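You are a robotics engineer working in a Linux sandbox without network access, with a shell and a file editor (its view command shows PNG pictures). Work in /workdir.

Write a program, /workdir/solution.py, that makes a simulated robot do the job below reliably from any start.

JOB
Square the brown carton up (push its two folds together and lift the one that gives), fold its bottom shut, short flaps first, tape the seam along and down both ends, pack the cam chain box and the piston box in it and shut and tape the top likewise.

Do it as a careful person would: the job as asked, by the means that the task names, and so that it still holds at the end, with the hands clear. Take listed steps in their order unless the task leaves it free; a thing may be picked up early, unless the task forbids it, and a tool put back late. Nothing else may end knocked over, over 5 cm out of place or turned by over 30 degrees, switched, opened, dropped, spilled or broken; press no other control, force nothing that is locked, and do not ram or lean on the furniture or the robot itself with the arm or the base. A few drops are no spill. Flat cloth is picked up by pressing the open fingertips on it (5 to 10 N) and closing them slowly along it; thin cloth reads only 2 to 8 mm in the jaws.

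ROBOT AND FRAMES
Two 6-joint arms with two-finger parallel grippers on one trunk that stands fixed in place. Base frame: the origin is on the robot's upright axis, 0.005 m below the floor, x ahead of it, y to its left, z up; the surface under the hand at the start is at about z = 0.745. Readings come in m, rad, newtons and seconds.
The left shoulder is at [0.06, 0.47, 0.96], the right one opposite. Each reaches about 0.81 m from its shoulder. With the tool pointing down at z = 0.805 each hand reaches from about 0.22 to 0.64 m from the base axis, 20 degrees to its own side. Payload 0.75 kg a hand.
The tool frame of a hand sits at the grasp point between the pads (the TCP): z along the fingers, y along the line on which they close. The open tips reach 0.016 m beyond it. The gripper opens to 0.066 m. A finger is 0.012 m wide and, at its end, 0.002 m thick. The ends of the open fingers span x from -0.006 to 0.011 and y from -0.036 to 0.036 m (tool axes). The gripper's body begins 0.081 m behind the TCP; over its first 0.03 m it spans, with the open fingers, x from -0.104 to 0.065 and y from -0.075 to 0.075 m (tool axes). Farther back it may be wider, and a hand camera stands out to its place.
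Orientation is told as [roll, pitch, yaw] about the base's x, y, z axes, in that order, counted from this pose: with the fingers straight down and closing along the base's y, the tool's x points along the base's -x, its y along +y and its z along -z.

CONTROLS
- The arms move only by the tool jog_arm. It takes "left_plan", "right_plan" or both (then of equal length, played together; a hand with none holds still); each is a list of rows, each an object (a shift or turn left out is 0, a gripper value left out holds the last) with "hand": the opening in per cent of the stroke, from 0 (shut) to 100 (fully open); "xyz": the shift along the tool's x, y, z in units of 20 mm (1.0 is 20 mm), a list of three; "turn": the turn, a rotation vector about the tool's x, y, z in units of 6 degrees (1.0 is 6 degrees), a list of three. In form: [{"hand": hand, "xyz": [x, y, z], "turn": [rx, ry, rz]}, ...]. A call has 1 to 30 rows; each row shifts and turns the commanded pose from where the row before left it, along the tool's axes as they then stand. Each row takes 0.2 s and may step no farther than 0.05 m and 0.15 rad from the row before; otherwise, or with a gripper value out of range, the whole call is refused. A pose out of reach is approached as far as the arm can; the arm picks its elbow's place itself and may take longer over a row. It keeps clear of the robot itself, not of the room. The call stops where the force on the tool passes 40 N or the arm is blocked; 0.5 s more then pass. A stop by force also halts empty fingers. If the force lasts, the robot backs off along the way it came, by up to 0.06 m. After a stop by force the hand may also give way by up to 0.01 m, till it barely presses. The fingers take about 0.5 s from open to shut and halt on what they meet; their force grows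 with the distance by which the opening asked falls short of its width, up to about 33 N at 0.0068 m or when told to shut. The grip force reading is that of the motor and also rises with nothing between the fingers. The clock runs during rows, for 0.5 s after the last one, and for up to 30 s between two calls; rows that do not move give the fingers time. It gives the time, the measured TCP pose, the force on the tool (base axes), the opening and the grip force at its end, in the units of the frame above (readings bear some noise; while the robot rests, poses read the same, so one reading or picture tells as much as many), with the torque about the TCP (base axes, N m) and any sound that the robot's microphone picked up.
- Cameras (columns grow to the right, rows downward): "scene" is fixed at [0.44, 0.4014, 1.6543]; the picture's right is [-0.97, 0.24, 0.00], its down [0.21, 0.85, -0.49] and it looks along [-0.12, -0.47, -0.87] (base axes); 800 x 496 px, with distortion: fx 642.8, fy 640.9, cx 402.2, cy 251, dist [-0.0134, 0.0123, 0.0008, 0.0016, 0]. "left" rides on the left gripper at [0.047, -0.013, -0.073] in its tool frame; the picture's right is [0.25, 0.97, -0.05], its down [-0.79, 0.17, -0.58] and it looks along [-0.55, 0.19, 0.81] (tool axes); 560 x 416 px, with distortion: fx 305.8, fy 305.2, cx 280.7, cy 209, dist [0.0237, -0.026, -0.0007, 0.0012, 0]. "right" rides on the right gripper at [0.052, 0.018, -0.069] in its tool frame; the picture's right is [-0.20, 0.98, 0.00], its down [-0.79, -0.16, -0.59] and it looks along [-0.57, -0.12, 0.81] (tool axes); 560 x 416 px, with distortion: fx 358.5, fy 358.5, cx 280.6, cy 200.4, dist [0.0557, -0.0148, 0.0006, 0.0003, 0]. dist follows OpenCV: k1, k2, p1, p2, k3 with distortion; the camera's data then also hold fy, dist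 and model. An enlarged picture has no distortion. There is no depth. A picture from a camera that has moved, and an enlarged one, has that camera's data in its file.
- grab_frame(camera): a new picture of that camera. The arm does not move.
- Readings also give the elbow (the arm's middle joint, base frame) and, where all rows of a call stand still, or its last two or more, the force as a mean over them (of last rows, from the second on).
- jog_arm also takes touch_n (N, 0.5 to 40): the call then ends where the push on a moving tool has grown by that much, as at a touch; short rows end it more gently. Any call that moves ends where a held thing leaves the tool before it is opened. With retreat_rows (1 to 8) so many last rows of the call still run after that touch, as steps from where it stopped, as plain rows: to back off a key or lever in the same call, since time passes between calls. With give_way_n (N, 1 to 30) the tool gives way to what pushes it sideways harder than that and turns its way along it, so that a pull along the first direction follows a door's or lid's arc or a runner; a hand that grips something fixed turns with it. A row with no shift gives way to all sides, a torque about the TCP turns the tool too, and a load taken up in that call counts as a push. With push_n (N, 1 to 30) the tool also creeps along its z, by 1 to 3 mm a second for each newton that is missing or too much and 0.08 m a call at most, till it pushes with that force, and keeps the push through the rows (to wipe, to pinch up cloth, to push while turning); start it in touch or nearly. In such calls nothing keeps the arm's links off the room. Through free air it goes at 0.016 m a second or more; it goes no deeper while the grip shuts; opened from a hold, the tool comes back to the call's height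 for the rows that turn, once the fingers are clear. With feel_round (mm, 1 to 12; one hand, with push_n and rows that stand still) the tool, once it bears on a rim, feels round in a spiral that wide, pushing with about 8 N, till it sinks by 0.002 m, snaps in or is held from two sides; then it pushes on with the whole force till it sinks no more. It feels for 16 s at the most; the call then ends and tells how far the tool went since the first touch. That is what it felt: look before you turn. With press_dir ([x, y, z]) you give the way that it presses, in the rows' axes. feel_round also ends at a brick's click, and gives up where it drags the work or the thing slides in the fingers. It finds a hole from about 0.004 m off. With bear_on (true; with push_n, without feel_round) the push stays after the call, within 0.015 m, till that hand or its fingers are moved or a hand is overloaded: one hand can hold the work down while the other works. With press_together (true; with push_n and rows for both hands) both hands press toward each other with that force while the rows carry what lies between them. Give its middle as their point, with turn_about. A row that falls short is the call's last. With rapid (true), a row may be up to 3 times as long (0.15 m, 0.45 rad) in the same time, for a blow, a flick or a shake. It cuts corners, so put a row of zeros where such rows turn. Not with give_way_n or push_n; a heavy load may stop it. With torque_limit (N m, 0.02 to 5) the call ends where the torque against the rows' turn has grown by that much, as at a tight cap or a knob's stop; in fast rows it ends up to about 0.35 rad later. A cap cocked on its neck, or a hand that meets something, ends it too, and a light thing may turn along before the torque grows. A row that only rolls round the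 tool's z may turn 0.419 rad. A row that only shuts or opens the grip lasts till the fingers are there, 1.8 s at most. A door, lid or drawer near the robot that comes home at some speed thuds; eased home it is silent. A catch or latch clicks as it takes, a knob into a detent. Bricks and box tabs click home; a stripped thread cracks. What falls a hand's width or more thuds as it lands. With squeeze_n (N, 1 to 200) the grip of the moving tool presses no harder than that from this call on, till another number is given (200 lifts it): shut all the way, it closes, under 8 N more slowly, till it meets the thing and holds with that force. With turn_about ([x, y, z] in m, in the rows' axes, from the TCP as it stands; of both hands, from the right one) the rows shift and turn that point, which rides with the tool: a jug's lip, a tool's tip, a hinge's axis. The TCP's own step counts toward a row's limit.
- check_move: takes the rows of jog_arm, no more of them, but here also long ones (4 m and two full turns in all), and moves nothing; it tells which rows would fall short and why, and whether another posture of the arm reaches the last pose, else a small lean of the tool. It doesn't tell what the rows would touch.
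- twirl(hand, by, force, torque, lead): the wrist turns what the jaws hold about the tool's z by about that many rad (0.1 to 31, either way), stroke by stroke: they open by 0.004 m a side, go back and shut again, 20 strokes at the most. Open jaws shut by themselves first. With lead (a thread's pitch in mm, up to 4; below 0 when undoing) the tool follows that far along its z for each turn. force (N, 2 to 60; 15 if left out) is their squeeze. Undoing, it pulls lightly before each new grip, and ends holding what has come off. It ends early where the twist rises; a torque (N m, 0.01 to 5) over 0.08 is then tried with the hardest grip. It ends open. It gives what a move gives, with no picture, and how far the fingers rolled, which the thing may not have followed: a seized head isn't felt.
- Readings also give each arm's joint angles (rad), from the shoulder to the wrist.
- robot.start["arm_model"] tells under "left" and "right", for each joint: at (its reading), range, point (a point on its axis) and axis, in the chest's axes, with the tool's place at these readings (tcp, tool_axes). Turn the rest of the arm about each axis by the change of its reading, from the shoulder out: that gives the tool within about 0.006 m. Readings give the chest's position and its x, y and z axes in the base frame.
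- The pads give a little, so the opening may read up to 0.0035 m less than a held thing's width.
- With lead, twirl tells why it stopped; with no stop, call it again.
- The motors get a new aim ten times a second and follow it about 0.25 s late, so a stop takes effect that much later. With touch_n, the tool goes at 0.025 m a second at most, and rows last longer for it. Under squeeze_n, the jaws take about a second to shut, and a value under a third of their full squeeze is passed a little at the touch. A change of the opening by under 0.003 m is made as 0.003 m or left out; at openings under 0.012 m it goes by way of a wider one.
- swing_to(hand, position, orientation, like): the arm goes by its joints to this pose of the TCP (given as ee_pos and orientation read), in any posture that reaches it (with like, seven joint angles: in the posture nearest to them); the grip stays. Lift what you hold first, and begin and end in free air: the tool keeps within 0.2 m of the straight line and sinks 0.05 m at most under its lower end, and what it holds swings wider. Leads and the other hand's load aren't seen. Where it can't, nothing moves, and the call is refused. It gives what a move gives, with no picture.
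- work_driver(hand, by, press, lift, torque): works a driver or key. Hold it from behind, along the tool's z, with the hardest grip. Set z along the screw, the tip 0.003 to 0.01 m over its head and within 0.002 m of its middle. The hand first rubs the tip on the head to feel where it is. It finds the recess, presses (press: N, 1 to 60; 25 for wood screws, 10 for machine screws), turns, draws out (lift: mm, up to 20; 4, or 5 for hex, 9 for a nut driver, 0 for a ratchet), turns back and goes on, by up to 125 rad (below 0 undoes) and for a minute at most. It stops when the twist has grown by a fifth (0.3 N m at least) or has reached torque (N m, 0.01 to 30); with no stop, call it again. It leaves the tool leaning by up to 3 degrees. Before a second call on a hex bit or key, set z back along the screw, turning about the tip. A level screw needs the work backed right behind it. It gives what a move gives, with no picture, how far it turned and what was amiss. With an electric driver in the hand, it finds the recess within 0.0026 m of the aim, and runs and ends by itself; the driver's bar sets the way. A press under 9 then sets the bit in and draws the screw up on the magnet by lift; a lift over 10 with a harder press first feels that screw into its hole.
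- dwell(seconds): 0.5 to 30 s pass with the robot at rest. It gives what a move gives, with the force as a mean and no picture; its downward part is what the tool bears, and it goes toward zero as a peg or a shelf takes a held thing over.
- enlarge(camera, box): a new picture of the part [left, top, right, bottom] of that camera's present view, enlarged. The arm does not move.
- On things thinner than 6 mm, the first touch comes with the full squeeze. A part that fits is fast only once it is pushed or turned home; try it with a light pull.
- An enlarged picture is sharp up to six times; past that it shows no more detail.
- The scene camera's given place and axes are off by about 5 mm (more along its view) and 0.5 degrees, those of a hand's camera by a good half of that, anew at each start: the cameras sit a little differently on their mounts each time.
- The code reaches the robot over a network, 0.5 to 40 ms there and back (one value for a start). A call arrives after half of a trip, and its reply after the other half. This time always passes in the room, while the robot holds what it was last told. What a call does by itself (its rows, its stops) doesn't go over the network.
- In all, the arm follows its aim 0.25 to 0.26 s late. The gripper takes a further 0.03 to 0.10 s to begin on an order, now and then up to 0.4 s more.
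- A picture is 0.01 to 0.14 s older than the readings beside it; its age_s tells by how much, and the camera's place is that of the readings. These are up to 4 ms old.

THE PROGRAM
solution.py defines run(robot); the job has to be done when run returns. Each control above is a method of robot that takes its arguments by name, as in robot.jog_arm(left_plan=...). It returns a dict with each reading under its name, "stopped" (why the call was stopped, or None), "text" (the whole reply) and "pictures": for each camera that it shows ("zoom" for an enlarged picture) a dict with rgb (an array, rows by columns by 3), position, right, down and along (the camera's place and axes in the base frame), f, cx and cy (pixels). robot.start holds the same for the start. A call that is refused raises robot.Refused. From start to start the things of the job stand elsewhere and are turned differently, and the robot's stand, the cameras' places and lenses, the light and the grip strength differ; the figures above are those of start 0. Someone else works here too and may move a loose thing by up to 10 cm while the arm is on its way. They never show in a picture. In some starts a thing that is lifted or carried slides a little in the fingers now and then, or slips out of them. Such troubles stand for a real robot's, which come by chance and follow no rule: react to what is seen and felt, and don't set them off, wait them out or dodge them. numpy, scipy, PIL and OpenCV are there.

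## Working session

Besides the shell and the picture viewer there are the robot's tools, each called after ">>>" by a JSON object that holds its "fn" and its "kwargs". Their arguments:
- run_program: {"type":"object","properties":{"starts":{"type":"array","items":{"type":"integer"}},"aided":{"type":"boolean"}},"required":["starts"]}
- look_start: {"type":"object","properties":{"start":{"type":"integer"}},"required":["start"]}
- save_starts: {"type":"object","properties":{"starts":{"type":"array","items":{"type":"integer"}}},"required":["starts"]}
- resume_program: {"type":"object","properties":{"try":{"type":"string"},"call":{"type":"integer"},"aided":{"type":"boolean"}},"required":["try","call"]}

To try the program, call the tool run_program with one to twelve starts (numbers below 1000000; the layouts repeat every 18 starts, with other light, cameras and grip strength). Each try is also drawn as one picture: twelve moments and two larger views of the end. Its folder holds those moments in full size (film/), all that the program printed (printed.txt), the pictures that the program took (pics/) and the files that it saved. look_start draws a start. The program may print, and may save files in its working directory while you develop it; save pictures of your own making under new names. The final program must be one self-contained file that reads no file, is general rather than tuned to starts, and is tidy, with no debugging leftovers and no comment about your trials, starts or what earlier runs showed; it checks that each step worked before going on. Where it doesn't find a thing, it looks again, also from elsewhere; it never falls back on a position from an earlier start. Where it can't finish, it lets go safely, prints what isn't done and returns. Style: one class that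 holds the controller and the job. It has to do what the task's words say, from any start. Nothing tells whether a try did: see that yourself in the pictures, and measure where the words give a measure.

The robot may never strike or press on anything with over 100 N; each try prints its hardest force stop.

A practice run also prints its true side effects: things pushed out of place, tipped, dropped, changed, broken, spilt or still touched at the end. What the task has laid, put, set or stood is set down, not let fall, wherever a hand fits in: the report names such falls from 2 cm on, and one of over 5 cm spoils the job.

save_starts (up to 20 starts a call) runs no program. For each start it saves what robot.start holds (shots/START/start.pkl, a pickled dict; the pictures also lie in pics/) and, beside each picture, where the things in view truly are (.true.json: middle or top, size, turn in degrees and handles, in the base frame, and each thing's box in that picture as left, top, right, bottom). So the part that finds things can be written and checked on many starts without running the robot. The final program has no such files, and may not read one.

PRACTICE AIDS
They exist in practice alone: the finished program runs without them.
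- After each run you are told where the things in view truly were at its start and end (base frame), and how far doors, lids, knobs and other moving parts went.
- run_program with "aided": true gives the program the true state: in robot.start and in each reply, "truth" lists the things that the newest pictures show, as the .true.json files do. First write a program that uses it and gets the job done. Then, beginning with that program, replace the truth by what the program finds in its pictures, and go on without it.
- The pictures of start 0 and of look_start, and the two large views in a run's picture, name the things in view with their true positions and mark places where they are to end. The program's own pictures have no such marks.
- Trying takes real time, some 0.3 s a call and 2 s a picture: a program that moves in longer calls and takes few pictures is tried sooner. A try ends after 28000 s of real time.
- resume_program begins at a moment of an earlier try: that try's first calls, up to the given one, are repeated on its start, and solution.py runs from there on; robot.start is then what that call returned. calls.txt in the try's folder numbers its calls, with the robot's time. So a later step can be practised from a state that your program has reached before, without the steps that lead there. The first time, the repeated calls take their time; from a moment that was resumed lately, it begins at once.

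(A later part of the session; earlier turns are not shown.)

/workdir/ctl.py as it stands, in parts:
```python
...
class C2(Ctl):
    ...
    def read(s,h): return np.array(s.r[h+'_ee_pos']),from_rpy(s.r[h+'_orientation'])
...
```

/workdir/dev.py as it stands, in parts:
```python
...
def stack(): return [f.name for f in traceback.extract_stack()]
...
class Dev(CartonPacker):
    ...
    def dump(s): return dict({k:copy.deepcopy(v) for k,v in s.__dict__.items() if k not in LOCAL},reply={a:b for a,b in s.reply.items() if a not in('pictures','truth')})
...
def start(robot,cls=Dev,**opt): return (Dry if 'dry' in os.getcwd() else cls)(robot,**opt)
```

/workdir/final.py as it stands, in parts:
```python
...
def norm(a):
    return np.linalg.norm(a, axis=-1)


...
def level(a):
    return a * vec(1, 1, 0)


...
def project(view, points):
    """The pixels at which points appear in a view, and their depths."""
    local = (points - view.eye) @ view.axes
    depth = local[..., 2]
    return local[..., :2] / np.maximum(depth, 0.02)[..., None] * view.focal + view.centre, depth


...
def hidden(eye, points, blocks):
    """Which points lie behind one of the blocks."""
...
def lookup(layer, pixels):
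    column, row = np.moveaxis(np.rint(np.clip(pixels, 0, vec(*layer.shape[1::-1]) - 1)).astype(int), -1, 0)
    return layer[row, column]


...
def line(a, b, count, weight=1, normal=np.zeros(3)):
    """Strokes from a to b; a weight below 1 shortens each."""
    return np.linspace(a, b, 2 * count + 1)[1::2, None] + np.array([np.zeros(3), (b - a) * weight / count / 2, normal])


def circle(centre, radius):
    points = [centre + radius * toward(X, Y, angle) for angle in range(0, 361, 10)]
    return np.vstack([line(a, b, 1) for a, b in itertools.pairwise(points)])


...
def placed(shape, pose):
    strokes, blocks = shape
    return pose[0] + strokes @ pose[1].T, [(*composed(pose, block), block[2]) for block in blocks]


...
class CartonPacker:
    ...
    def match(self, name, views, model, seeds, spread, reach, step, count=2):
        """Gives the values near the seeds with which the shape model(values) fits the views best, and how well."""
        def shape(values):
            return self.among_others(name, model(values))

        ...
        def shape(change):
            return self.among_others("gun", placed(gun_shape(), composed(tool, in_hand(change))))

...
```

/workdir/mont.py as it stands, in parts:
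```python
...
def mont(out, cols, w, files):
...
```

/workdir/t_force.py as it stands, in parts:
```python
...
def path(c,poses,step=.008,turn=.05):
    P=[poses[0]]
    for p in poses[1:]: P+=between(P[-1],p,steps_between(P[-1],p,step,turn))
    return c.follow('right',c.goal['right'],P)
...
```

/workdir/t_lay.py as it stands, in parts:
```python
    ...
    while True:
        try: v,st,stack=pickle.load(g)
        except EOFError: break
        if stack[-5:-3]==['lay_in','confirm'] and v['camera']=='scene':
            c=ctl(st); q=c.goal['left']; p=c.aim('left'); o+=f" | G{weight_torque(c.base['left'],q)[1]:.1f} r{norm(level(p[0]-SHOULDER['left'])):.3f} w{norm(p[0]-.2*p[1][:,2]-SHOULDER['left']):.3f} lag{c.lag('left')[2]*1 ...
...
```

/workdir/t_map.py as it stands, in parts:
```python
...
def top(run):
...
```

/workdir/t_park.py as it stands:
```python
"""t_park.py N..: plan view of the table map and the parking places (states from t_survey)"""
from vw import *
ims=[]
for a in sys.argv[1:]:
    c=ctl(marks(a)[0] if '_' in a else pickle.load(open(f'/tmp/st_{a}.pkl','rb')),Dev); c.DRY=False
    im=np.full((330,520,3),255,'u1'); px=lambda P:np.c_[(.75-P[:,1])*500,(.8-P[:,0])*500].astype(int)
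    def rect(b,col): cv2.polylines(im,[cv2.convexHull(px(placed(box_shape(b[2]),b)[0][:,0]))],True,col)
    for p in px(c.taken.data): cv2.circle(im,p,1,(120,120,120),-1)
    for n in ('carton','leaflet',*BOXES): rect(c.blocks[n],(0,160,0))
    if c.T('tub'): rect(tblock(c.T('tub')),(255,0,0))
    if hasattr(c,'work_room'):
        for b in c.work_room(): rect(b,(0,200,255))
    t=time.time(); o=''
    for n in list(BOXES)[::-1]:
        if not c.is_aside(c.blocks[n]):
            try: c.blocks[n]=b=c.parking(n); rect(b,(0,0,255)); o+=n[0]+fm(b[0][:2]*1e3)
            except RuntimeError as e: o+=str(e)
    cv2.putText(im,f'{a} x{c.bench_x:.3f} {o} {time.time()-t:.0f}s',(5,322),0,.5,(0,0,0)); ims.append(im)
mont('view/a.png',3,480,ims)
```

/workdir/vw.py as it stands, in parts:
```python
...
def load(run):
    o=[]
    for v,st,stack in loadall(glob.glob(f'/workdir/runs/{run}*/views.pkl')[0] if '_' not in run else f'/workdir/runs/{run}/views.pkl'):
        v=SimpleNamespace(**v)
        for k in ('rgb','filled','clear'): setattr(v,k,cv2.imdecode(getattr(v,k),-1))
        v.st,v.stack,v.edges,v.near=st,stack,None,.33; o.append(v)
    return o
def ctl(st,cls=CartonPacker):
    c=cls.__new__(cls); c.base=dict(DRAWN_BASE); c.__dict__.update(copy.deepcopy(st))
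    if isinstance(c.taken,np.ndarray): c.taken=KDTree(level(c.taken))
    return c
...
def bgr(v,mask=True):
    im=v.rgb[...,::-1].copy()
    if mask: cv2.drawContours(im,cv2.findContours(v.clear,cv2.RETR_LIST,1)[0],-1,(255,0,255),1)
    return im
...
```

View /workdir/view/a.png

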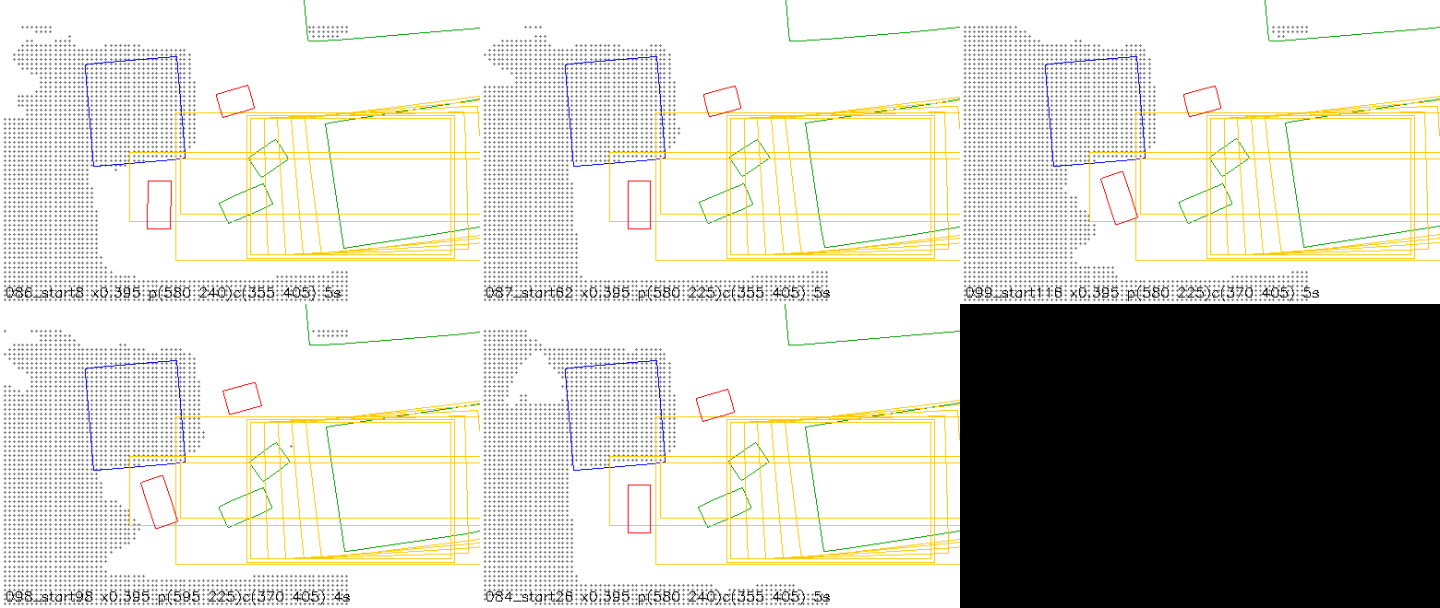

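```bash
cd /workdir; cat > solution.py <<E
import sys; sys.path.insert(0,'/workdir')
from dev import *
def run(robot): start(robot,stop='survey').run()
E
```

```text
(no output)
```

>>> {"fn": "run_program", "kwargs": {"starts": [134,152,170,151], "aided": true}}

```text
start 134: the program ran to its end; ended at 175 s after 83 calls; force stops 0; side effects: none; picture: runs/102_start134/film.png
truly, at the start (base frame, m): brown carton middle [0.419, -0.091, 0.752], turned -81.0 degrees; cam chain box middle [0.359, 0.222, 0.763], turned -66.0 degrees; brown carton inside top [0.374, -0.098, 0.838], turned -81.0 degrees; piston box middle [0.459, 0.171, 0.774], turned 125.0 degrees; brown carton left bottom flap middle [0.324, -0.071, 0.758], turned to 0.0 degrees (shut 90.0, open 0.0); brown carton front bottom flap middle [0.326, -0.106, 0.752], turned to 0.0 degrees (shut 90.0, open 0.0); brown carton left wall middle [0.413, -0.056, 0.758], turned to 2.0 degrees (shut 90.0, open 0.0); brown carton back bottom flap middle [0.353, -0.274, 0.761], turned to 0.0 degrees (shut 90.0, open 0.0); brown carton right bottom flap middle [0.362, -0.308, 0.755], turned to -0.0 degrees (shut 90.0, open 0.0); brown carton back wall middle [0.445, -0.259, 0.761], turned to 178.0 degrees (shut 90.0, open 0.0); brown carton left top flap middle [0.502, -0.042, 0.758], turned to 0.0 degrees (shut 90.0, open 0.0); brown carton front top flap middle [0.511, -0.076, 0.752], turned to 0.0 degrees (shut 90.0, open 0.0); brown carton right wall middle [0.451, -0.294, 0.755], turned to 2.0 degrees (shut 90.0, open 0.0); brown carton back top flap middle [0.538, -0.244, 0.761], turned to 0.0 degrees (shut 90.0, open 0.0); brown carton right top flap middle [0.54, -0.279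, 0.755], turned to -0.0 degrees (shut 90.0, open 0.0)
truly, at the end (base frame, m): brown carton middle [0.419, -0.091, 0.752], turned -81.0 degrees; cam chain box middle [0.359, 0.222, 0.763], turned -66.0 degrees; brown carton inside top [0.374, -0.098, 0.838], turned -81.0 degrees; piston box middle [0.459, 0.171, 0.774], turned 125.0 degrees; red tape gun middle [0.489, -0.483, 0.779], turned 31.0 degrees; blue towel tub middle [0.558, 0.457, 0.782], turned -85.0 degrees; yellow towel middle [0.585, 0.46, 0.78], its own corners [[0.547, 0.451, 0.755], [0.498, 0.374, 0.77], [0.56, 0.388, 0.755], [0.631, 0.596, 0.822]], 24% lying open
truly, parts that move: brown carton left bottom flap turns from 90 (shut) to 0 (open) degrees: 0 at the start, 0 to 0 on the way, 0 at the end; brown carton front bottom flap turns from 90 (shut) to 0 (open) degrees: 0 at the start, 0 to 0 on the way, 0 at the end; brown carton left wall turns from 90 (shut) to 0 (open) degrees: 2 at the start, 2 to 2 on the way, 2 at the end; brown carton back bottom flap turns from 90 (shut) to 0 (open) degrees: 0 at the start, 0 to 0 on the way, 0 at the end; brown carton right bottom flap turns from 90 (shut) to 0 (open) degrees: -0 at the start, -0 to -0 on the way, -0 at the end; brown carton back wall turns from 90 (shut) to 0 (open) degrees: 178 at the start, 178 to 178 on the way, 178 at the end; brown carton left top flap turns from 90 (shut) to 0 (open) degrees: 0 at the start, 0 to 0 on the way, 0 at the end; brown carton front top flap turns from 90 (shut) to 0 (open) degrees: 0 at the start, 0 to 0 on the way, 0 at the end

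start 152: the program ran to its end; ended at 172 s after 83 calls; force stops 0; side effects: none; picture: runs/102_start152/film.png
truly, at the start (base frame, m): brown carton middle [0.419, -0.091, 0.752], turned -81.0 degrees; cam chain box middle [0.359, 0.222, 0.763], turned -66.0 degrees; brown carton inside top [0.374, -0.098, 0.838], turned -81.0 degrees; piston box middle [0.459, 0.171, 0.774], turned 125.0 degrees; brown carton front bottom flap middle [0.326, -0.106, 0.752], turned to 0.0 degrees (shut 90.0, open 0.0); brown carton left bottom flap middle [0.324, -0.071, 0.758], turned to 0.0 degrees (shut 90.0, open 0.0); brown carton back bottom flap middle [0.353, -0.274, 0.761], turned to 0.0 degrees (shut 90.0, open 0.0); brown carton left wall middle [0.413, -0.056, 0.758], turned to 2.0 degrees (shut 90.0, open 0.0); brown carton back wall middle [0.445, -0.259, 0.761], turned to 178.0 degrees (shut 90.0, open 0.0); brown carton right bottom flap middle [0.362, -0.308, 0.755], turned to -0.0 degrees (shut 90.0, open 0.0); brown carton right wall middle [0.451, -0.294, 0.755], turned to 2.0 degrees (shut 90.0, open 0.0); brown carton left top flap middle [0.502, -0.042, 0.758], turned to 0.0 degrees (shut 90.0, open 0.0); brown carton front top flap middle [0.511, -0.076, 0.752], turned to 0.0 degrees (shut 90.0, open 0.0); brown carton back top flap middle [0.538, -0.244, 0.761], turned to 0.0 degrees (shut 90.0, open 0.0); brown carton right top flap middle [0.54, -0.279, 0.755], turned to -0.0 degrees (shut 90.0, open 0.0); red tape gun middle [0.489, -0.483, 0.779], turned 31.0 degrees
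truly, at the end (base frame, m): brown carton middle [0.419, -0.091, 0.752], turned -81.0 degrees; cam chain box middle [0.359, 0.222, 0.763], turned -66.0 degrees; brown carton inside top [0.374, -0.098, 0.838], turned -81.0 degrees; piston box middle [0.459, 0.171, 0.774], turned 125.0 degrees; red tape gun middle [0.489, -0.483, 0.779], turned 31.0 degrees; blue towel tub middle [0.558, 0.457, 0.782], turned -85.0 degrees; yellow towel middle [0.585, 0.46, 0.78], its own corners [[0.547, 0.451, 0.755], [0.498, 0.374, 0.77], [0.56, 0.388, 0.755], [0.631, 0.596, 0.822]], 24% lying open
truly, parts that move: brown carton front bottom flap turns from 90 (shut) to 0 (open) degrees: 0 at the start, 0 to 0 on the way, 0 at the end; brown carton left bottom flap turns from 90 (shut) to 0 (open) degrees: 0 at the start, 0 to 0 on the way, 0 at the end; brown carton back bottom flap turns from 90 (shut) to 0 (open) degrees: 0 at the start, 0 to 0 on the way, 0 at the end; brown carton left wall turns from 90 (shut) to 0 (open) degrees: 2 at the start, 2 to 2 on the way, 2 at the end; brown carton back wall turns from 90 (shut) to 0 (open) degrees: 178 at the start, 178 to 178 on the way, 178 at the end; brown carton right bottom flap turns from 90 (shut) to 0 (open) degrees: -0 at the start, -0 to -0 on the way, -0 at the end; brown carton right wall turns from 90 (shut) to 0 (open) degrees: 2 at the start, 2 to 2 on the way, 2 at the end; brown carton left top flap turns from 90 (shut) to 0 (open) degrees: 0 at the start, 0 to 0 on the way, 0 at the end

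start 170: the program ran to its end; ended at 173 s after 85 calls; force stops 0; side effects: none; picture: runs/102_start170/film.png
truly, at the start (base frame, m): brown carton middle [0.419, -0.091, 0.752], turned -81.0 degrees; cam chain box middle [0.359, 0.222, 0.763], turned -66.0 degrees; brown carton inside top [0.374, -0.098, 0.838], turned -81.0 degrees; piston box middle [0.459, 0.171, 0.774], turned 125.0 degrees; brown carton back bottom flap middle [0.353, -0.274, 0.761], turned to 0.0 degrees (shut 90.0, open 0.0); brown carton back wall middle [0.445, -0.259, 0.761], turned to 178.0 degrees (shut 90.0, open 0.0); brown carton right bottom flap middle [0.362, -0.308, 0.755], turned to -0.0 degrees (shut 90.0, open 0.0); brown carton front bottom flap middle [0.326, -0.106, 0.752], turned to 0.0 degrees (shut 90.0, open 0.0); brown carton right wall middle [0.451, -0.294, 0.755], turned to 2.0 degrees (shut 90.0, open 0.0); brown carton left bottom flap middle [0.324, -0.071, 0.758], turned to 0.0 degrees (shut 90.0, open 0.0); brown carton left wall middle [0.413, -0.056, 0.758], turned to 2.0 degrees (shut 90.0, open 0.0); brown carton back top flap middle [0.538, -0.244, 0.761], turned to 0.0 degrees (shut 90.0, open 0.0); brown carton right top flap middle [0.54, -0.279, 0.755], turned to -0.0 degrees (shut 90.0, open 0.0); brown carton front top flap middle [0.511, -0.076, 0.752], turned to 0.0 degrees (shut 90.0, open 0.0); brown carton left top flap middle [0.502, -0.042, 0.758], turned to 0.0 degrees (shut 90.0, open 0.0); red tape gun middle [0.489, -0.483, 0.779], turned 31.0 degrees
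truly, at the end (base frame, m): brown carton middle [0.419, -0.091, 0.752], turned -81.0 degrees; cam chain box middle [0.359, 0.222, 0.763], turned -66.0 degrees; brown carton inside top [0.374, -0.098, 0.838], turned -81.0 degrees; piston box middle [0.459, 0.171, 0.774], turned 125.0 degrees; red tape gun middle [0.489, -0.483, 0.779], turned 31.0 degrees; blue towel tub middle [0.558, 0.457, 0.782], turned -85.0 degrees; yellow towel middle [0.585, 0.46, 0.78], its own corners [[0.547, 0.451, 0.755], [0.498, 0.374, 0.77], [0.56, 0.388, 0.755], [0.631, 0.596, 0.822]], 24% lying open
truly, parts that move: brown carton back bottom flap turns from 90 (shut) to 0 (open) degrees: 0 at the start, 0 to 0 on the way, 0 at the end; brown carton back wall turns from 90 (shut) to 0 (open) degrees: 178 at the start, 178 to 178 on the way, 178 at the end; brown carton right bottom flap turns from 90 (shut) to 0 (open) degrees: -0 at the start, -0 to -0 on the way, -0 at the end; brown carton front bottom flap turns from 90 (shut) to 0 (open) degrees: 0 at the start, 0 to 0 on the way, 0 at the end; brown carton right wall turns from 90 (shut) to 0 (open) degrees: 2 at the start, 2 to 2 on the way, 2 at the end; brown carton left bottom flap turns from 90 (shut) to 0 (open) degrees: 0 at the start, 0 to 0 on the way, 0 at the end; brown carton left wall turns from 90 (shut) to 0 (open) degrees: 2 at the start, 2 to 2 on the way, 2 at the end; brown carton back top flap turns from 90 (shut) to 0 (open) degrees: 0 at the start, 0 to 0 on the way, 0 at the end

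start 151: the program ran to its end; ended at 178 s after 84 calls; force stops 0; side effects: none; picture: runs/102_start151/film.png
truly, at the start (base frame, m): brown carton middle [0.41, -0.241, 0.746], turned -112.0 degrees; cam chain box middle [0.371, -0.027, 0.758], turned 129.0 degrees; brown carton inside top [0.369, -0.224, 0.833], turned -112.0 degrees; piston box middle [0.475, -0.024, 0.769], turned -16.0 degrees; brown carton left bottom flap middle [0.339, -0.175, 0.753], turned to 0.0 degrees (shut 90.0, open 0.0); brown carton back wall middle [0.348, -0.399, 0.756], turned to 178.0 degrees (shut 90.0, open 0.0); brown carton back top flap middle [0.435, -0.433, 0.756], turned to 0.0 degrees (shut 90.0, open 0.0); brown carton front bottom flap middle [0.323, -0.206, 0.746], turned to 0.0 degrees (shut 90.0, open 0.0); brown carton left wall middle [0.423, -0.208, 0.753], turned to 2.0 degrees (shut 90.0, open 0.0); brown carton back bottom flap middle [0.26, -0.364, 0.756], turned to 0.0 degrees (shut 90.0, open 0.0); brown carton front top flap middle [0.497, -0.275, 0.746], turned to 0.0 degrees (shut 90.0, open 0.0); brown carton left top flap middle [0.507, -0.241, 0.753], turned to 0.0 degrees (shut 90.0, open 0.0); carton leaflet middle [0.714, -0.404, 0.877], turned -118.0 degrees; red tape gun middle [0.315, -0.707, 0.773], turned -15.0 degrees; blue towel tub middle [0.695, 0.201, 0.774], turned -105.0 degrees
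truly, at the end (base frame, m): brown carton middle [0.41, -0.241, 0.746], turned -112.0 degrees; cam chain box middle [0.371, -0.027, 0.758], turned 129.0 degrees; brown carton inside top [0.369, -0.224, 0.833], turned -112.0 degrees; piston box middle [0.475, -0.024, 0.769], turned -16.0 degrees; red tape gun middle [0.315, -0.707, 0.773], turned -15.0 degrees; brown carton right top flap middle [0.418, -0.464, 0.749], turned to -0.0 degrees (shut 90.0, open 0.0); brown carton back wall middle [0.348, -0.399, 0.756], turned to 178.0 degrees (shut 90.0, open 0.0); brown carton back top flap middle [0.435, -0.433, 0.756], turned to 0.0 degrees (shut 90.0, open 0.0); brown carton back bottom flap middle [0.26, -0.364, 0.756], turned to 0.0 degrees (shut 90.0, open 0.0)
truly, parts that move: brown carton left bottom flap turns from 90 (shut) to 0 (open) degrees: 0 at the start, 0 to 0 on the way, 0 at the end; brown carton back wall turns from 90 (shut) to 0 (open) degrees: 178 at the start, 178 to 178 on the way, 178 at the end; brown carton back top flap turns from 90 (shut) to 0 (open) degrees: 0 at the start, 0 to 0 on the way, 0 at the end; brown carton front bottom flap turns from 90 (shut) to 0 (open) degrees: 0 at the start, 0 to 0 on the way, 0 at the end; brown carton left wall turns from 90 (shut) to 0 (open) degrees: 2 at the start, 2 to 2 on the way, 2 at the end; brown carton back bottom flap turns from 90 (shut) to 0 (open) degrees: 0 at the start, 0 to 0 on the way, 0 at the end; brown carton front top flap turns from 90 (shut) to 0 (open) degrees: 0 at the start, 0 to 0 on the way, 0 at the end; brown carton left top flap turns from 90 (shut) to 0 (open) degrees: 0 at the start, 0 to 0 on the way, 0 at the end
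```

```bash
cd /workdir; cp final.py solution.py; cat t_map.py; python3 t_park.py 102_start134 102_start152 102_start170 102_start151 100_start115 100_start127 2>&1 | tail -3
```

```text
"""t_map.py RUN..: ortho picture of the table with the map (red = taken) and parking places"""
from vw import *
def top(run):
    f=f'/tmp/top_{run}.pkl'
    if not os.path.exists(f):
        V=[]; g=open(f'/workdir/runs/{run}/views.pkl','rb')
        while True:
            v,st,stack=pickle.load(g)
            if 'survey' not in stack: break
            v=SimpleNamespace(**v)
            if 'overview' in stack or v.camera=='scene':
                for k in ('rgb','filled','clear'): setattr(v,k,cv2.imdecode(getattr(v,k),-1))
                V.append(v)
        st=pickle.load(open(f'/workdir/runs/{run}/marks.pkl','rb')); c=ctl(st)
        for v in V: c.locate(v)
        bench=np.array(list(itertools.product(np.linspace(0.35,0.8,10),np.linspace(-0.5,0.3,17),[0.8])))
        V=[v for v in V if v.camera!='scene']+[max([v for v in V if v.camera=='scene'],key=lambda view: lookup(view.clear,project(view,bench)[0]).sum())]
        pickle.dump((V,st),open(f,'wb'))
    return pickle.load(open(f,'rb'))
if __name__=='__main__':
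  ims=[]
  for a in sys.argv[1:]:
    V,st=top(a); c=ctl(st,Dev); c.DRY=False; c.map_table(V); K=500
    gx,gy=np.meshgrid(.78-np.arange(320)/K,.78-np.arange(420)/K,indexing='ij'); P=np.stack([gx,gy,0*gx+c.table],-1); acc=n=0
    for v in V:
        p=project(v,P)[0]; w=(lookup(v.clear,p)>0)[...,None]*(1. if v.camera=='left' else .2); acc=acc+w*lookup(v.rgb,p); n=n+w
    im=np.ascontiguousarray((acc/np.maximum(n,1e-3)).astype('u1')[...,::-1]); px=lambda P:np.c_[(.78-P[:,1])*K,(.78-P[:,0])*K].astype(int)
    def rect(b,col): cv2.polylines(im,[cv2.convexHull(px(placed(box_shape(b[2]),b)[0][:,0]))],True,col)
    for p in px(c.taken.data): cv2.circle(im,p,1,(0,0,255),-1)
    for b in c.work_room(): rect(b,(0,200,255))
    t=time.time(); o=''
    for n in list(BOXES)[::-1]:
        if not c.is_aside(c.blocks[n]):
            try: c.blocks[n]=b=c.parking(n); rect(b,(255,0,0)); o+=n[0]+fm(b[0][:2]*1e3)
            except RuntimeError as e: o+=' NO ROOM'
    print(a,o); cv2.putText(im,f'{a[9:]} {o}',(5,312),0,.5,(255,255,255)); ims.append(im)
  mont('view/a.png',4,360,ims)
```

View /workdir/view/a.png

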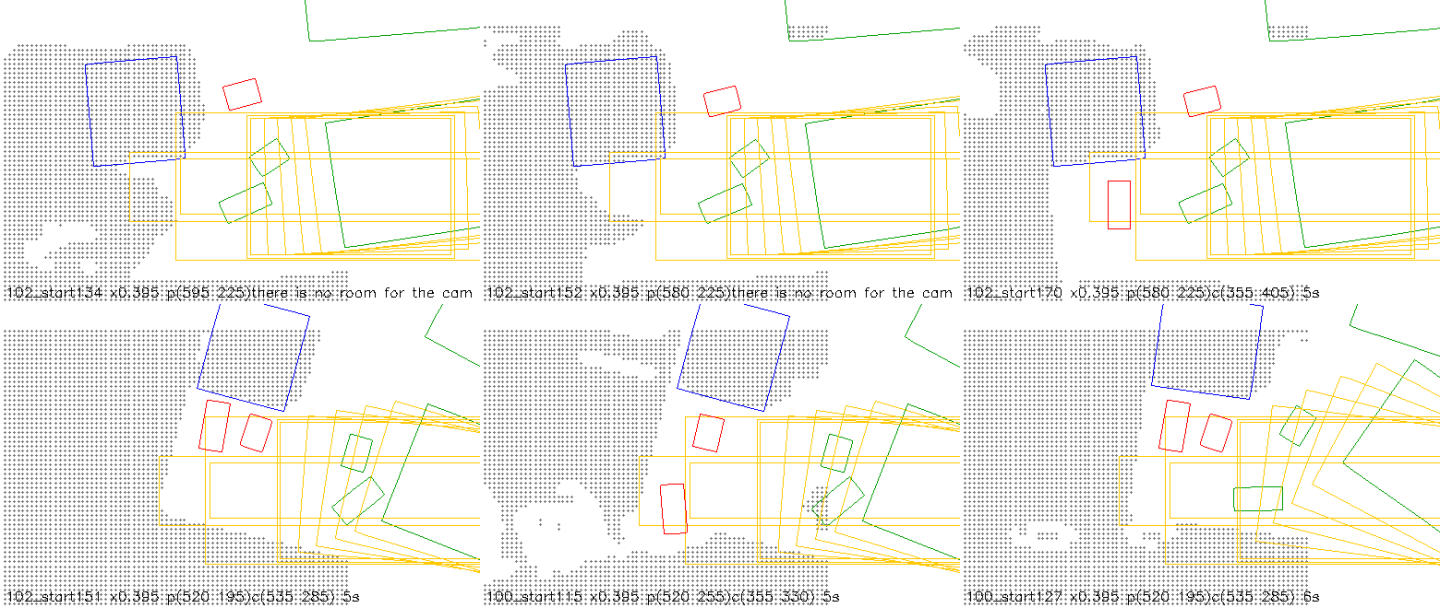

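```bash
cd /workdir; python3 - <<E
from t_map import *
ims=[]
for a in ('102_start134','102_start152','102_start170'):
    V,st=top(a); c=ctl(st)
    print([(v.camera,v.eye.round(2).tolist()) for v in V])
    for v in [V[0],V[1],V[-1]]:
        im=bgr(v); 
        for p in project(v,np.array([[.36,.41,c.table],[.45,.15,c.table]]))[0]: cv2.circle(im,p.astype(int),4,(0,255,0))
        ims.append(cv2.resize(im,(480,356)))
mont('view/a.png',3,480,ims)
E
```

```text
Traceback (most recent call last):
  File "<stdin>", line 4, in <module>
  File "/workdir/t_map.py", line 8, in top
    v,st,stack=pickle.load(g)
               ~~~~~~~~~~~^^^
EOFError: Ran out of input
```

View /workdir/view/a.png

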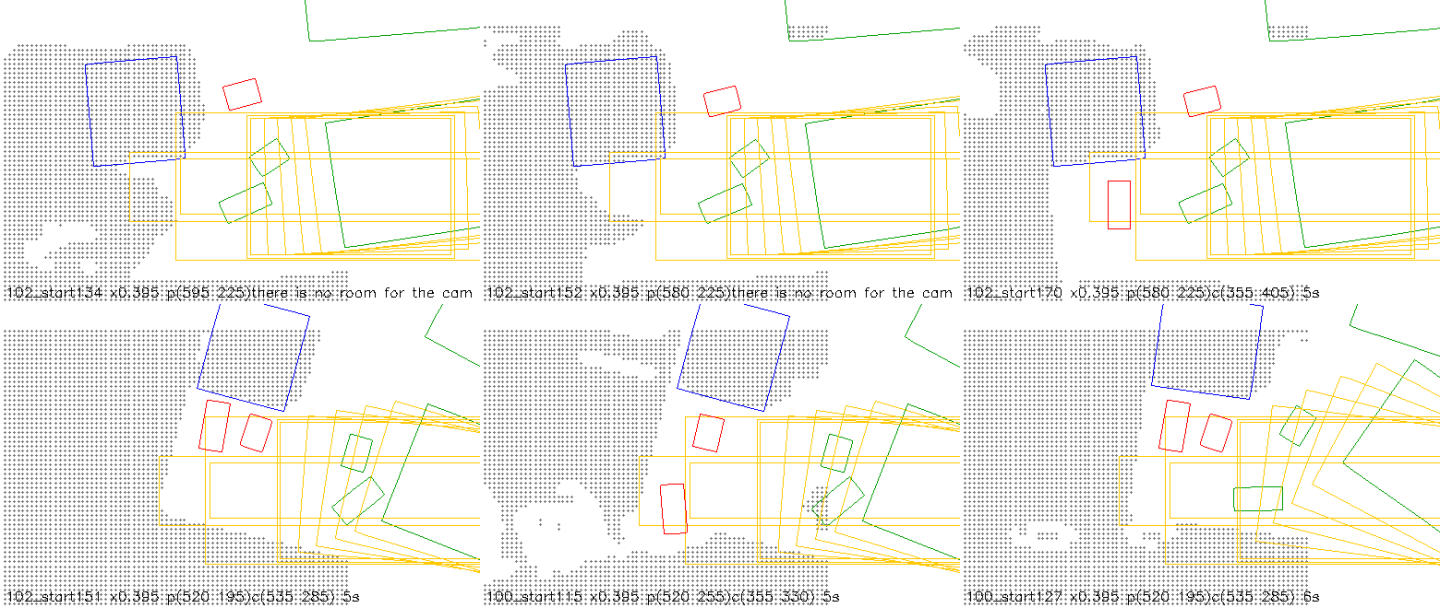

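```bash
cd /workdir; python3 - <<E
s=open('t_map.py').read()
s=s.replace("            v,st,stack=pickle.load(g)\n","            try: v,st,stack=pickle.load(g)\n            except EOFError: break\n")
open('t_map.py','w').write(s)
E
python3 - <<E
from t_map import *
ims=[]
for a in ('102_start134','102_start152','102_start170'):
    V,st=top(a); c=ctl(st)
    print([(v.camera,v.eye.round(2).tolist()) for v in V])
    for v in [V[0],V[1],V[-1]]:
        im=bgr(v); 
        for p in project(v,np.array([[.36,.41,c.table],[.45,.15,c.table]]))[0]: cv2.circle(im,p.astype(int),4,(0,255,0))
        ims.append(cv2.resize(im,(480,356)))
mont('view/a.png',3,480,ims)
E
```

```text
[('left', [0.32, 0.48, 1.2]), ('left', [0.32, 0.22, 1.21]), ('left', [0.32, 0.01, 1.22]), ('right', [0.32, -0.55, 1.2]), ('right', [0.32, -0.3, 1.2]), ('scene', [0.39, -0.65, 1.55])]
[('left', [0.32, 0.48, 1.19]), ('left', [0.32, 0.22, 1.2]), ('left', [0.32, 0.0, 1.2]), ('right', [0.32, -0.55, 1.21]), ('right', [0.32, -0.3, 1.2]), ('scene', [0.34, -0.65, 1.55])]
[('left', [0.32, 0.48, 1.2]), ('left', [0.32, 0.22, 1.21]), ('left', [0.32, 0.0, 1.21]), ('right', [0.32, -0.55, 1.2]), ('right', [0.32, -0.3, 1.2]), ('scene', [0.22, -0.66, 1.49])]
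```

View /workdir/view/a.png

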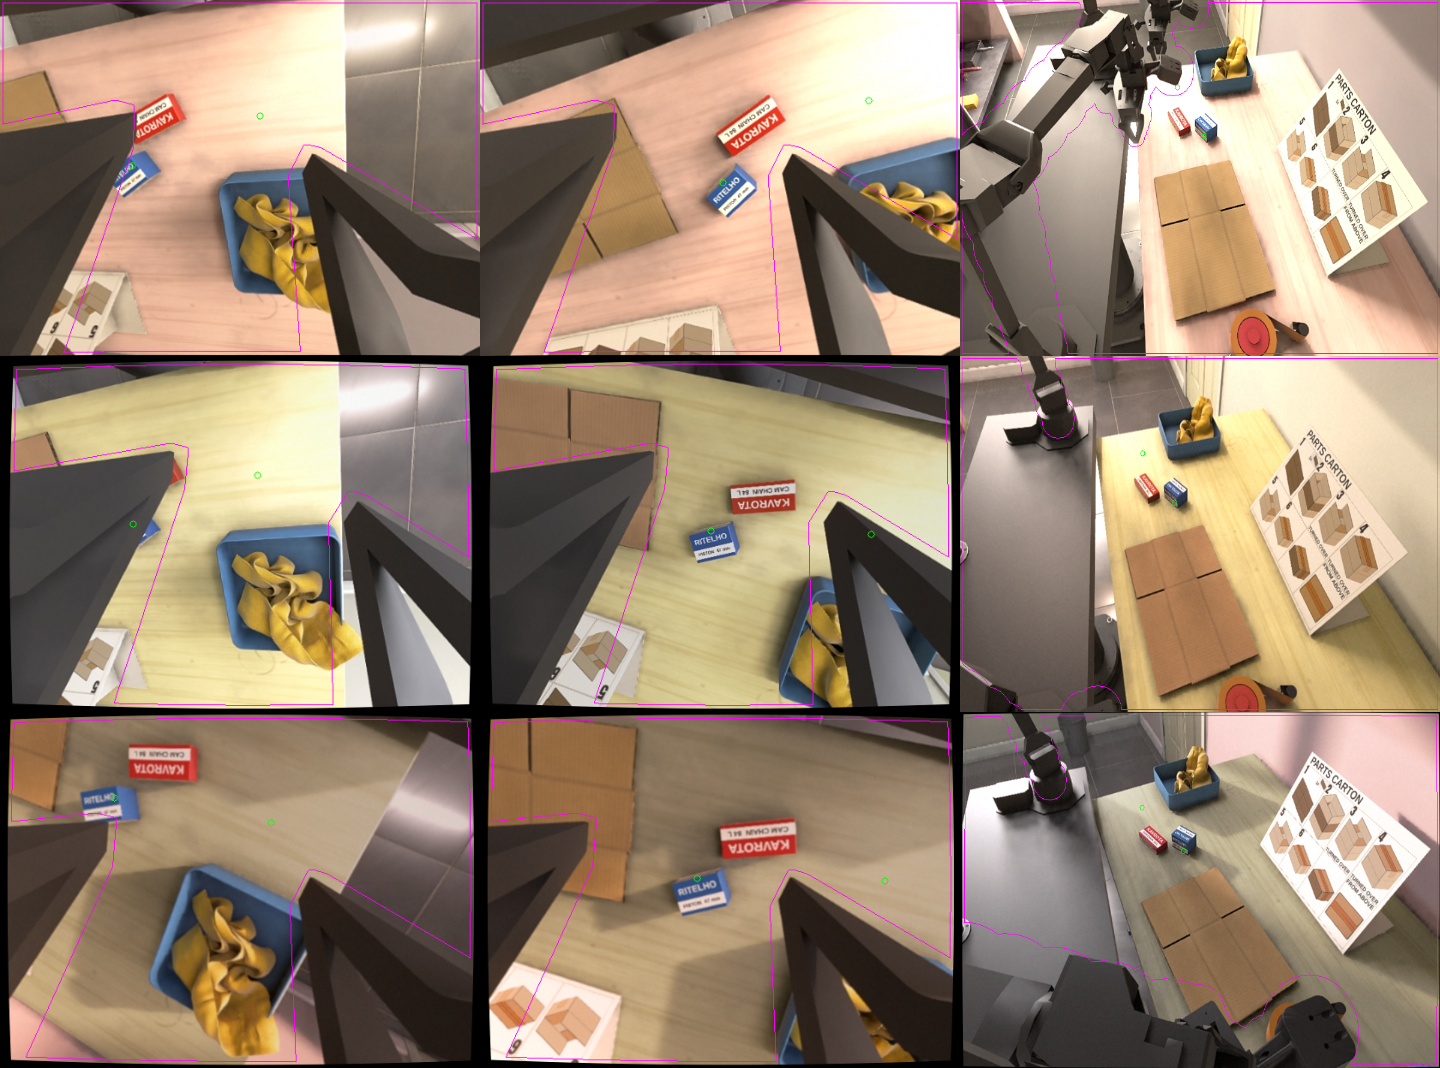

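```bash
cd /workdir; cat > t_map2.py <<'E'
"""old against new table map on all recorded surveys"""
from t_map import *
RUNS=[d[5:] for p in ('086','087','093','099','100','102') for d in sorted(glob.glob(f'runs/{p}_*'))]
def grid_of(c): return np.stack(np.meshgrid(np.arange(0.15, 0.75, 0.01), np.arange(0, 0.75, 0.01), [c.table], indexing="ij"), -1)[:, :, 0]
def raw(run):
    f=f'/tmp/raw_{run}.pkl'
    if not os.path.exists(f):
        V,st=top(run); c=ctl(st); grid=grid_of(c); o=[]
        loose=[(m,a,h+.015) for m,a,h in (c.blocks[n] for n in ("carton",*BOXES))]
        for v in V:
            p=project(v,grid)[0]; o.append((v.camera,lookup(cv2.blur(v.rgb,(5,5)),p),lookup(v.clear,p)>0,hidden(v.eye,grid.reshape(-1,3),loose).reshape(grid.shape[:2])))
        pickle.dump((grid,o),open(f,'wb'))
    return pickle.load(open(f,'rb'))
def tmap(run,thr=None):
    grid,o=raw(run); bare=seen=0
    for cam,rgb,clear,covered in o:
        colour=np.log(rgb+12.)@np.array([[1,0,0],[-1,1,.4],[0,-1,0]]); sample=colour[clear&~covered&(norm(level(grid)-vec(.45,.15,0))<.15)]
        if len(sample)>100:
            ok=norm(colour-np.median(sample,0))<.17
            if thr: ok=thr(ok,rgb,colour,np.median(sample,0),clear)
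            bare,seen=bare+(clear&(covered|ok)),seen+clear
    return cv2.medianBlur(np.uint8(bare<=.4*seen),3)>0
def photo(run):
    grid,o=raw(run); w=[(c*(1. if cam=='left' else .2))[...,None] for cam,_,c,_ in o]
    return (sum(a*x[1] for a,x in zip(w,o))/np.maximum(sum(w),1e-3)).astype('u1')[...,::-1]
E
time python3 - <<E
from t_map2 import *
for r in RUNS: raw(r)
for r in ('102_start134','102_start152','099_start116'):
    grid,o=raw(r)
    for cam,rgb,clear,cov in o[:2]+o[-1:]: print(r,cam,' '.join(fm(rgb[20,j]) if clear[20,j] else '-' for j in (10,30,35,40,45,50,58)))
E
```

```text
102_start134 left - (254 206 174) (255 228 193) (255 240 207) (254 247 213) (255 254 219) (124 113 102)
102_start134 left (234 183 155) (254 238 202) (255 255 228) (255 255 241) (255 255 244) (255 255 252) -
102_start134 scene (255 255 231) (239 197 190) (255 254 254) - - - -
102_start152 left - (237 221 162) (250 237 187) (254 249 205) (253 252 210) (253 253 215) (124 117 118)
102_start152 left (187 171 124) (213 200 150) - - - - -
102_start152 scene (252 220 151) (234 155 118) (254 254 204) (254 254 215) (254 254 216) (254 254 218) (136 119 109)
099_start116 left - (228 211 174) (244 234 202) (255 249 221) (254 254 228) (254 255 234) (127 125 136)
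099_start116 left (176 162 133) (216 204 171) (236 227 202) (244 236 215) (243 235 213) (244 236 215) -
099_start116 scene (169 154 124) - - - - - -
real	0m6.623s
user	0m4.672s
sys	0m0.608s
```

```bash
cd /workdir; python3 - <<E
from t_map2 import *
M=np.array([[1,0,0],[-1,1,.4],[0,-1,0]])
def tmap2(run):
    grid,o=raw(run); bare=seen=0
    for cam,rgb,clear,covered in o:
        colour=np.log((rgb+12.)/267); sample=colour[clear&~covered&(norm(level(grid)-vec(.45,.15,0))<.15)]
        if len(sample)>100:
            wood=np.median(sample-sample.mean(1,keepdims=True),0); lit=np.minimum(wood+(colour-wood).max(2,keepdims=True),0)
            bare,seen=bare+(clear&(covered|(norm((colour-lit)@M)<.17))),seen+clear
    return cv2.medianBlur(np.uint8(bare<=.4*seen),3)>0
res=[]
for r in RUNS:
    a,b=tmap(r),tmap2(r); res.append(((a!=b)[13:52,:62].sum(),r,a,b))
res.sort(key=lambda t:-t[0]); print([(n,r[9:]) for n,r,_,_ in res[:30]])
ims=[]
for n,r,a,b in res[:20]:
    im=cv2.resize(photo(r),None,fx=4,fy=4,interpolation=cv2.INTER_LINEAR)
    for m,col in ((a&b,(0,0,255)),(a&~b,(0,160,0)),(~a&b,(255,0,0))):
        for i,j in zip(*np.nonzero(m)): im[4*i+1:4*i+3,4*j+1:4*j+3]=col
    im=np.ascontiguousarray(im[::-1,::-1]); cv2.putText(im,f"{r[9:]} L{int(r[9:])%18}",(200,232),0,.5,(255,255,255),2); ims.append(im)
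mont('view/a.png',5,300,ims)
E
```

```text
[(np.int64(979), '79'), (np.int64(969), '55'), (np.int64(953), '73'), (np.int64(830), '61'), (np.int64(808), '109'), (np.int64(756), '133'), (np.int64(749), '115'), (np.int64(654), '107'), (np.int64(528), '127'), (np.int64(470), '77'), (np.int64(442), '58'), (np.int64(388), '134'), (np.int64(303), '70'), (np.int64(302), '78'), (np.int64(301), '76'), (np.int64(301), '151'), (np.int64(251), '43'), (np.int64(237), '112'), (np.int64(222), '74'), (np.int64(197), '54'), (np.int64(191), '105'), (np.int64(190), '71'), (np.int64(185), '59'), (np.int64(184), '170'), (np.int64(176), '47'), (np.int64(170), '63'), (np.int64(168), '57'), (np.int64(162), '60'), (np.int64(159), '64'), (np.int64(158), '125')]
```

View /workdir/view/a.png

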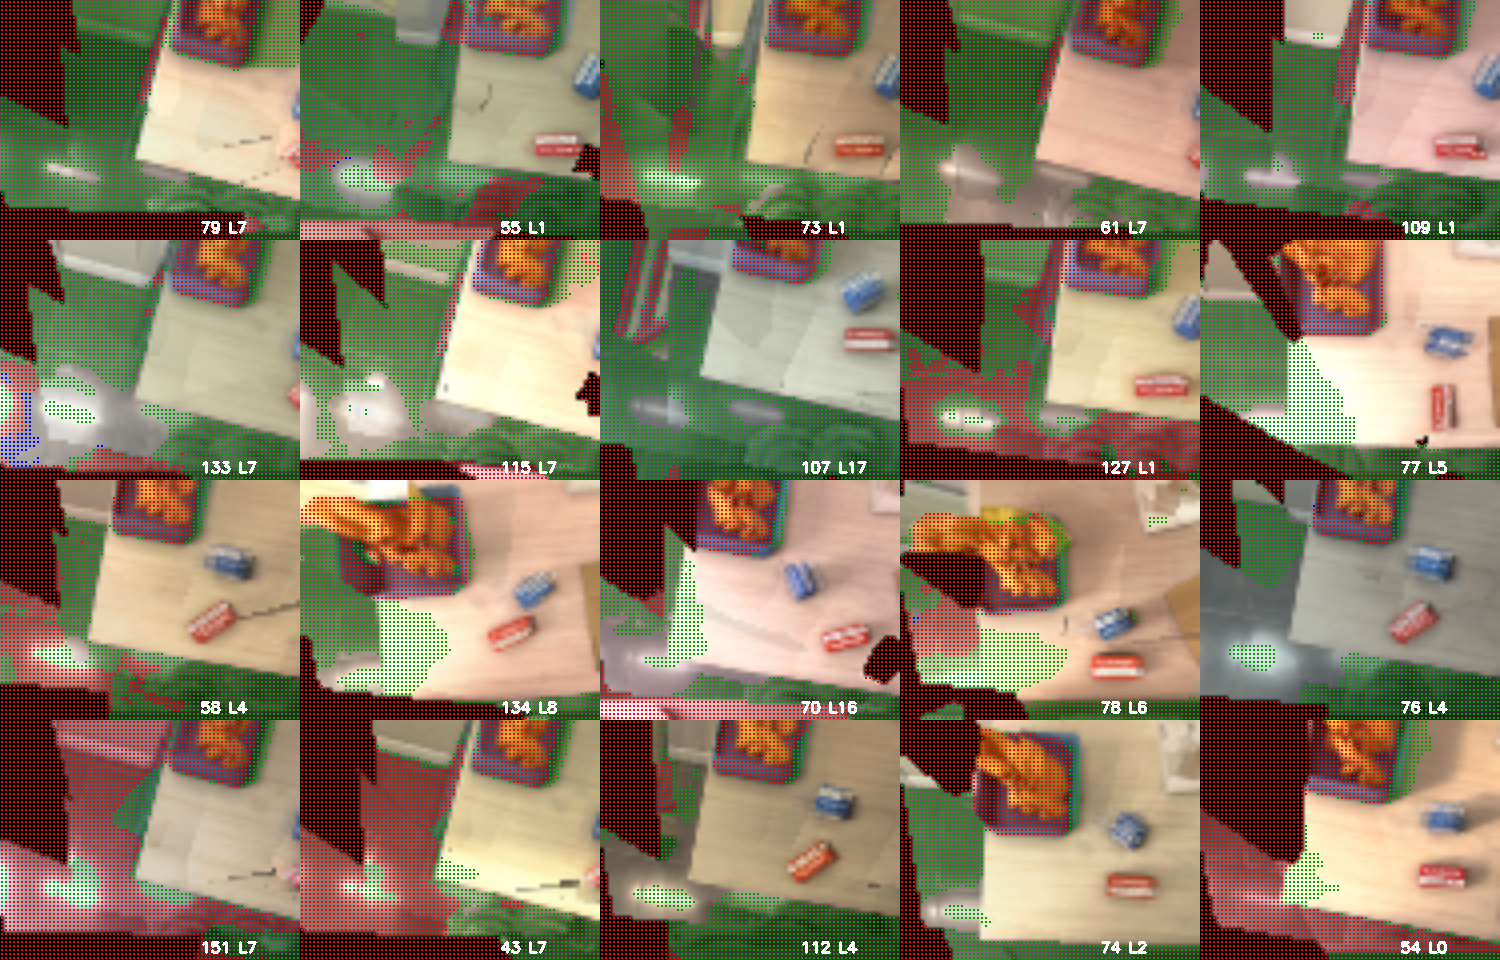

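```bash
cd /workdir; cat > t_corner.py <<'E'
from t_map2 import *
res={}
for r in sorted(RUNS,key=lambda r:int(r[9:])%18):
    V,st=top(r); c=ctl(st); t=time.time()
    for v in V: v.edges=None; v.near=.33
    rim=np.vstack([line(0*X,.25*X,30),line(0*X,-.4*Y,40)]),[]
    seeds=[vec(.28,.5,yaw*DEG) for yaw in range(-21,22,3)]
    values,fit=c.match('table',V,lambda v: placed(rim,(vec(*v[:2],c.table),rot(Z*v[2]))),seeds,(.005,.005,.03),.2,.01,6)
    res.setdefault(int(r[9:])%18,[]).append((values-A(*c.gauge[:2],0),fit,r))
for L,o in res.items(): print(L,' '.join(fm([*v[:2]*1e3,v[2]/D])+f'{f*100:.0f}' for v,f,_ in o))
print(time.time()-t); pickle.dump(res,open('/tmp/corners.pkl','wb'))
E
time python3 t_corner.py
```

```text
Traceback (most recent call last):
  File "/workdir/t_corner.py", line 9, in <module>
    res.setdefault(int(r[9:])%18,[]).append((values-A(*c.gauge[:2],0),fit,r))
                                                       ^^^^^^^
AttributeError: 'CartonPacker' object has no attribute 'gauge'

real	0m1.794s
user	0m1.835s
sys	0m0.134s
```

```bash
cd /workdir; sed -i 's/c.gauge\[:2\]/st.get("gauge",np.zeros(3))[:2]/' t_corner.py; time python3 t_corner.py
```

```text
0 (254 349 -11)71 (297 548 -10)95 (298 549 -11)96
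1 (339 375 -7)96 (338 373 -7)95 (339 372 -8)95 (340 373 -8)96
2 (187 352 0)60 (197 545 -1)85 (188 311 0)52
3 (296 563 -5)95 (293 563 -4)91 (294 564 -5)85 (294 562 -4)91
4 (339 524 -10)96 (340 525 -10)96 (341 524 -10)96 (341 526 -10)97
5 (234 529 -1)95 (237 531 -1)86 (235 528 -1)97
6 (406 543 4)53 (391 653 5)55 (421 534 -1)35 (168 530 5)77 (404 544 4)55
7 (349 403 -14)89 (349 404 -14)95 (348 404 -14)94 (347 409 -14)88 (350 405 -15)96 (350 403 -15)97
8 (168 529 6)94 (176 532 4)93 (188 323 5)57 (189 334 5)60 (169 529 5)95 (172 532 5)92
9 (472 331 3)37 (473 540 1)59 (200 537 2)96
10 (297 615 -13)94 (232 328 -13)63
11 (298 651 15)59 (292 671 15)60 (289 656 16)50
12 (246 612 -1)92 (245 614 -1)89 (246 613 -1)95
13 (201 547 1)95 (198 548 2)96 (199 548 2)96 (203 364 2)64
14 (262 557 -4)96 (264 559 -4)96
15 (409 590 -12)94 (412 591 -13)86
16 (300 574 -9)92 (301 573 -10)92 (301 574 -9)95
17 (403 495 -13)95 (401 496 -12)93 (404 496 -13)94 (405 497 -13)91
1.3020570278167725
real	1m25.153s
user	1m24.034s
sys	0m1.318s
```

```bash
cd /workdir; python3 - <<E
s=open('t_corner.py').read()
a=s.index("    seeds=[vec"); b=s.index("    res.setdefault")
s=s[:a]+"""    groups=[[vec(x,y,yaw*DEG) for yaw in range(-21,22,3)] for x in (.18,.3,.42) for y in (.36,.48,.6,.72)]
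    F=sorted((c.match('table',V,lambda v: placed(rim,(vec(*v[:2],c.table),rot(Z*v[2]))),seeds,(.005,.005,.03),.06,.01,1) for seeds in groups),key=lambda t:-t[1]); values,fit=F[0]
    second=max([f for v,f in F if norm(v[:2]-values[:2])>.02]); fit=fit+0*second; r=(r,second)
"""+s[b:]
s=s.replace("f'{f*100:.0f}' for v,f,_ in o","f'{f*100:.0f}/{_[1]*100:.0f}' for v,f,_ in o")
open('t_corner.py','w').write(s)
E
time python3 t_corner.py
```

```text
Traceback (most recent call last):
  File "/workdir/t_corner.py", line 10, in <module>
    res.setdefault(int(r[9:])%18,[]).append((values-A(*st.get("gauge",np.zeros(3))[:2],0),fit,r))
                   ~~~^^^^^^^
TypeError: int() argument must be a string, a bytes-like object or a real number, not 'tuple'

real	0m2.202s
user	0m2.195s
sys	0m0.142s
```

```bash
cd /workdir; sed -i 's/; r=(r,second)//; s/,fit,r))/,fit,(r,second)))/' t_corner.py; time python3 t_corner.py
```

```text
0 (292 545 -11)95/80 (297 548 -10)95/80 (298 549 -11)96/76
1 (340 375 -8)96/66 (340 374 -8)94/79 (346 418 -8)82/68 (340 372 -8)93/79
2 (194 545 -1)81/76 (189 543 -0)76/54 (192 543 -1)80/58
3 (295 563 -5)95/74 (294 563 -4)92/71 (294 564 -5)85/67 (295 563 -5)91/77
4 (343 526 -10)96/83 (341 525 -10)96/71 (343 524 -10)96/72 (341 526 -10)97/76
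5 (235 529 -1)95/75 (238 643 -1)90/86 (235 528 -1)97/72
6 (391 654 5)56/56 (391 653 5)55/51 (195 546 0)76/63 (195 544 0)73/69 (195 298 0)56/54
7 (349 404 -14)89/76 (349 403 -14)92/84 (348 403 -14)92/88 (348 409 -14)87/48 (350 405 -15)96/82 (349 403 -14)96/86
8 (168 529 6)94/66 (176 532 4)93/70 (188 323 5)57/57 (189 334 5)60/59 (169 529 5)95/59 (172 532 5)92/72
9 (200 539 2)92/77 (199 538 2)88/66 (200 537 2)96/59
10 (297 615 -13)93/87 (310 673 -13)81/66
11 (298 651 15)59/43 (284 681 15)63/61 (289 656 16)50/34
12 (248 613 -1)92/92 (247 614 -1)88/87 (247 614 -1)94/74
13 (200 546 1)95/81 (198 548 2)96/80 (199 549 1)96/79 (198 548 2)94/88
14 (262 557 -3)96/82 (263 559 -4)95/72
15 (410 590 -12)94/79 (411 590 -13)85/82
16 (300 574 -9)92/87 (300 573 -10)92/80 (300 574 -9)93/77
17 (404 496 -13)95/91 (403 497 -13)93/87 (403 496 -13)91/71 (432 619 -13)93/91
1.7769200801849365
real	1m50.727s
user	1m48.826s
sys	0m2.144s
```

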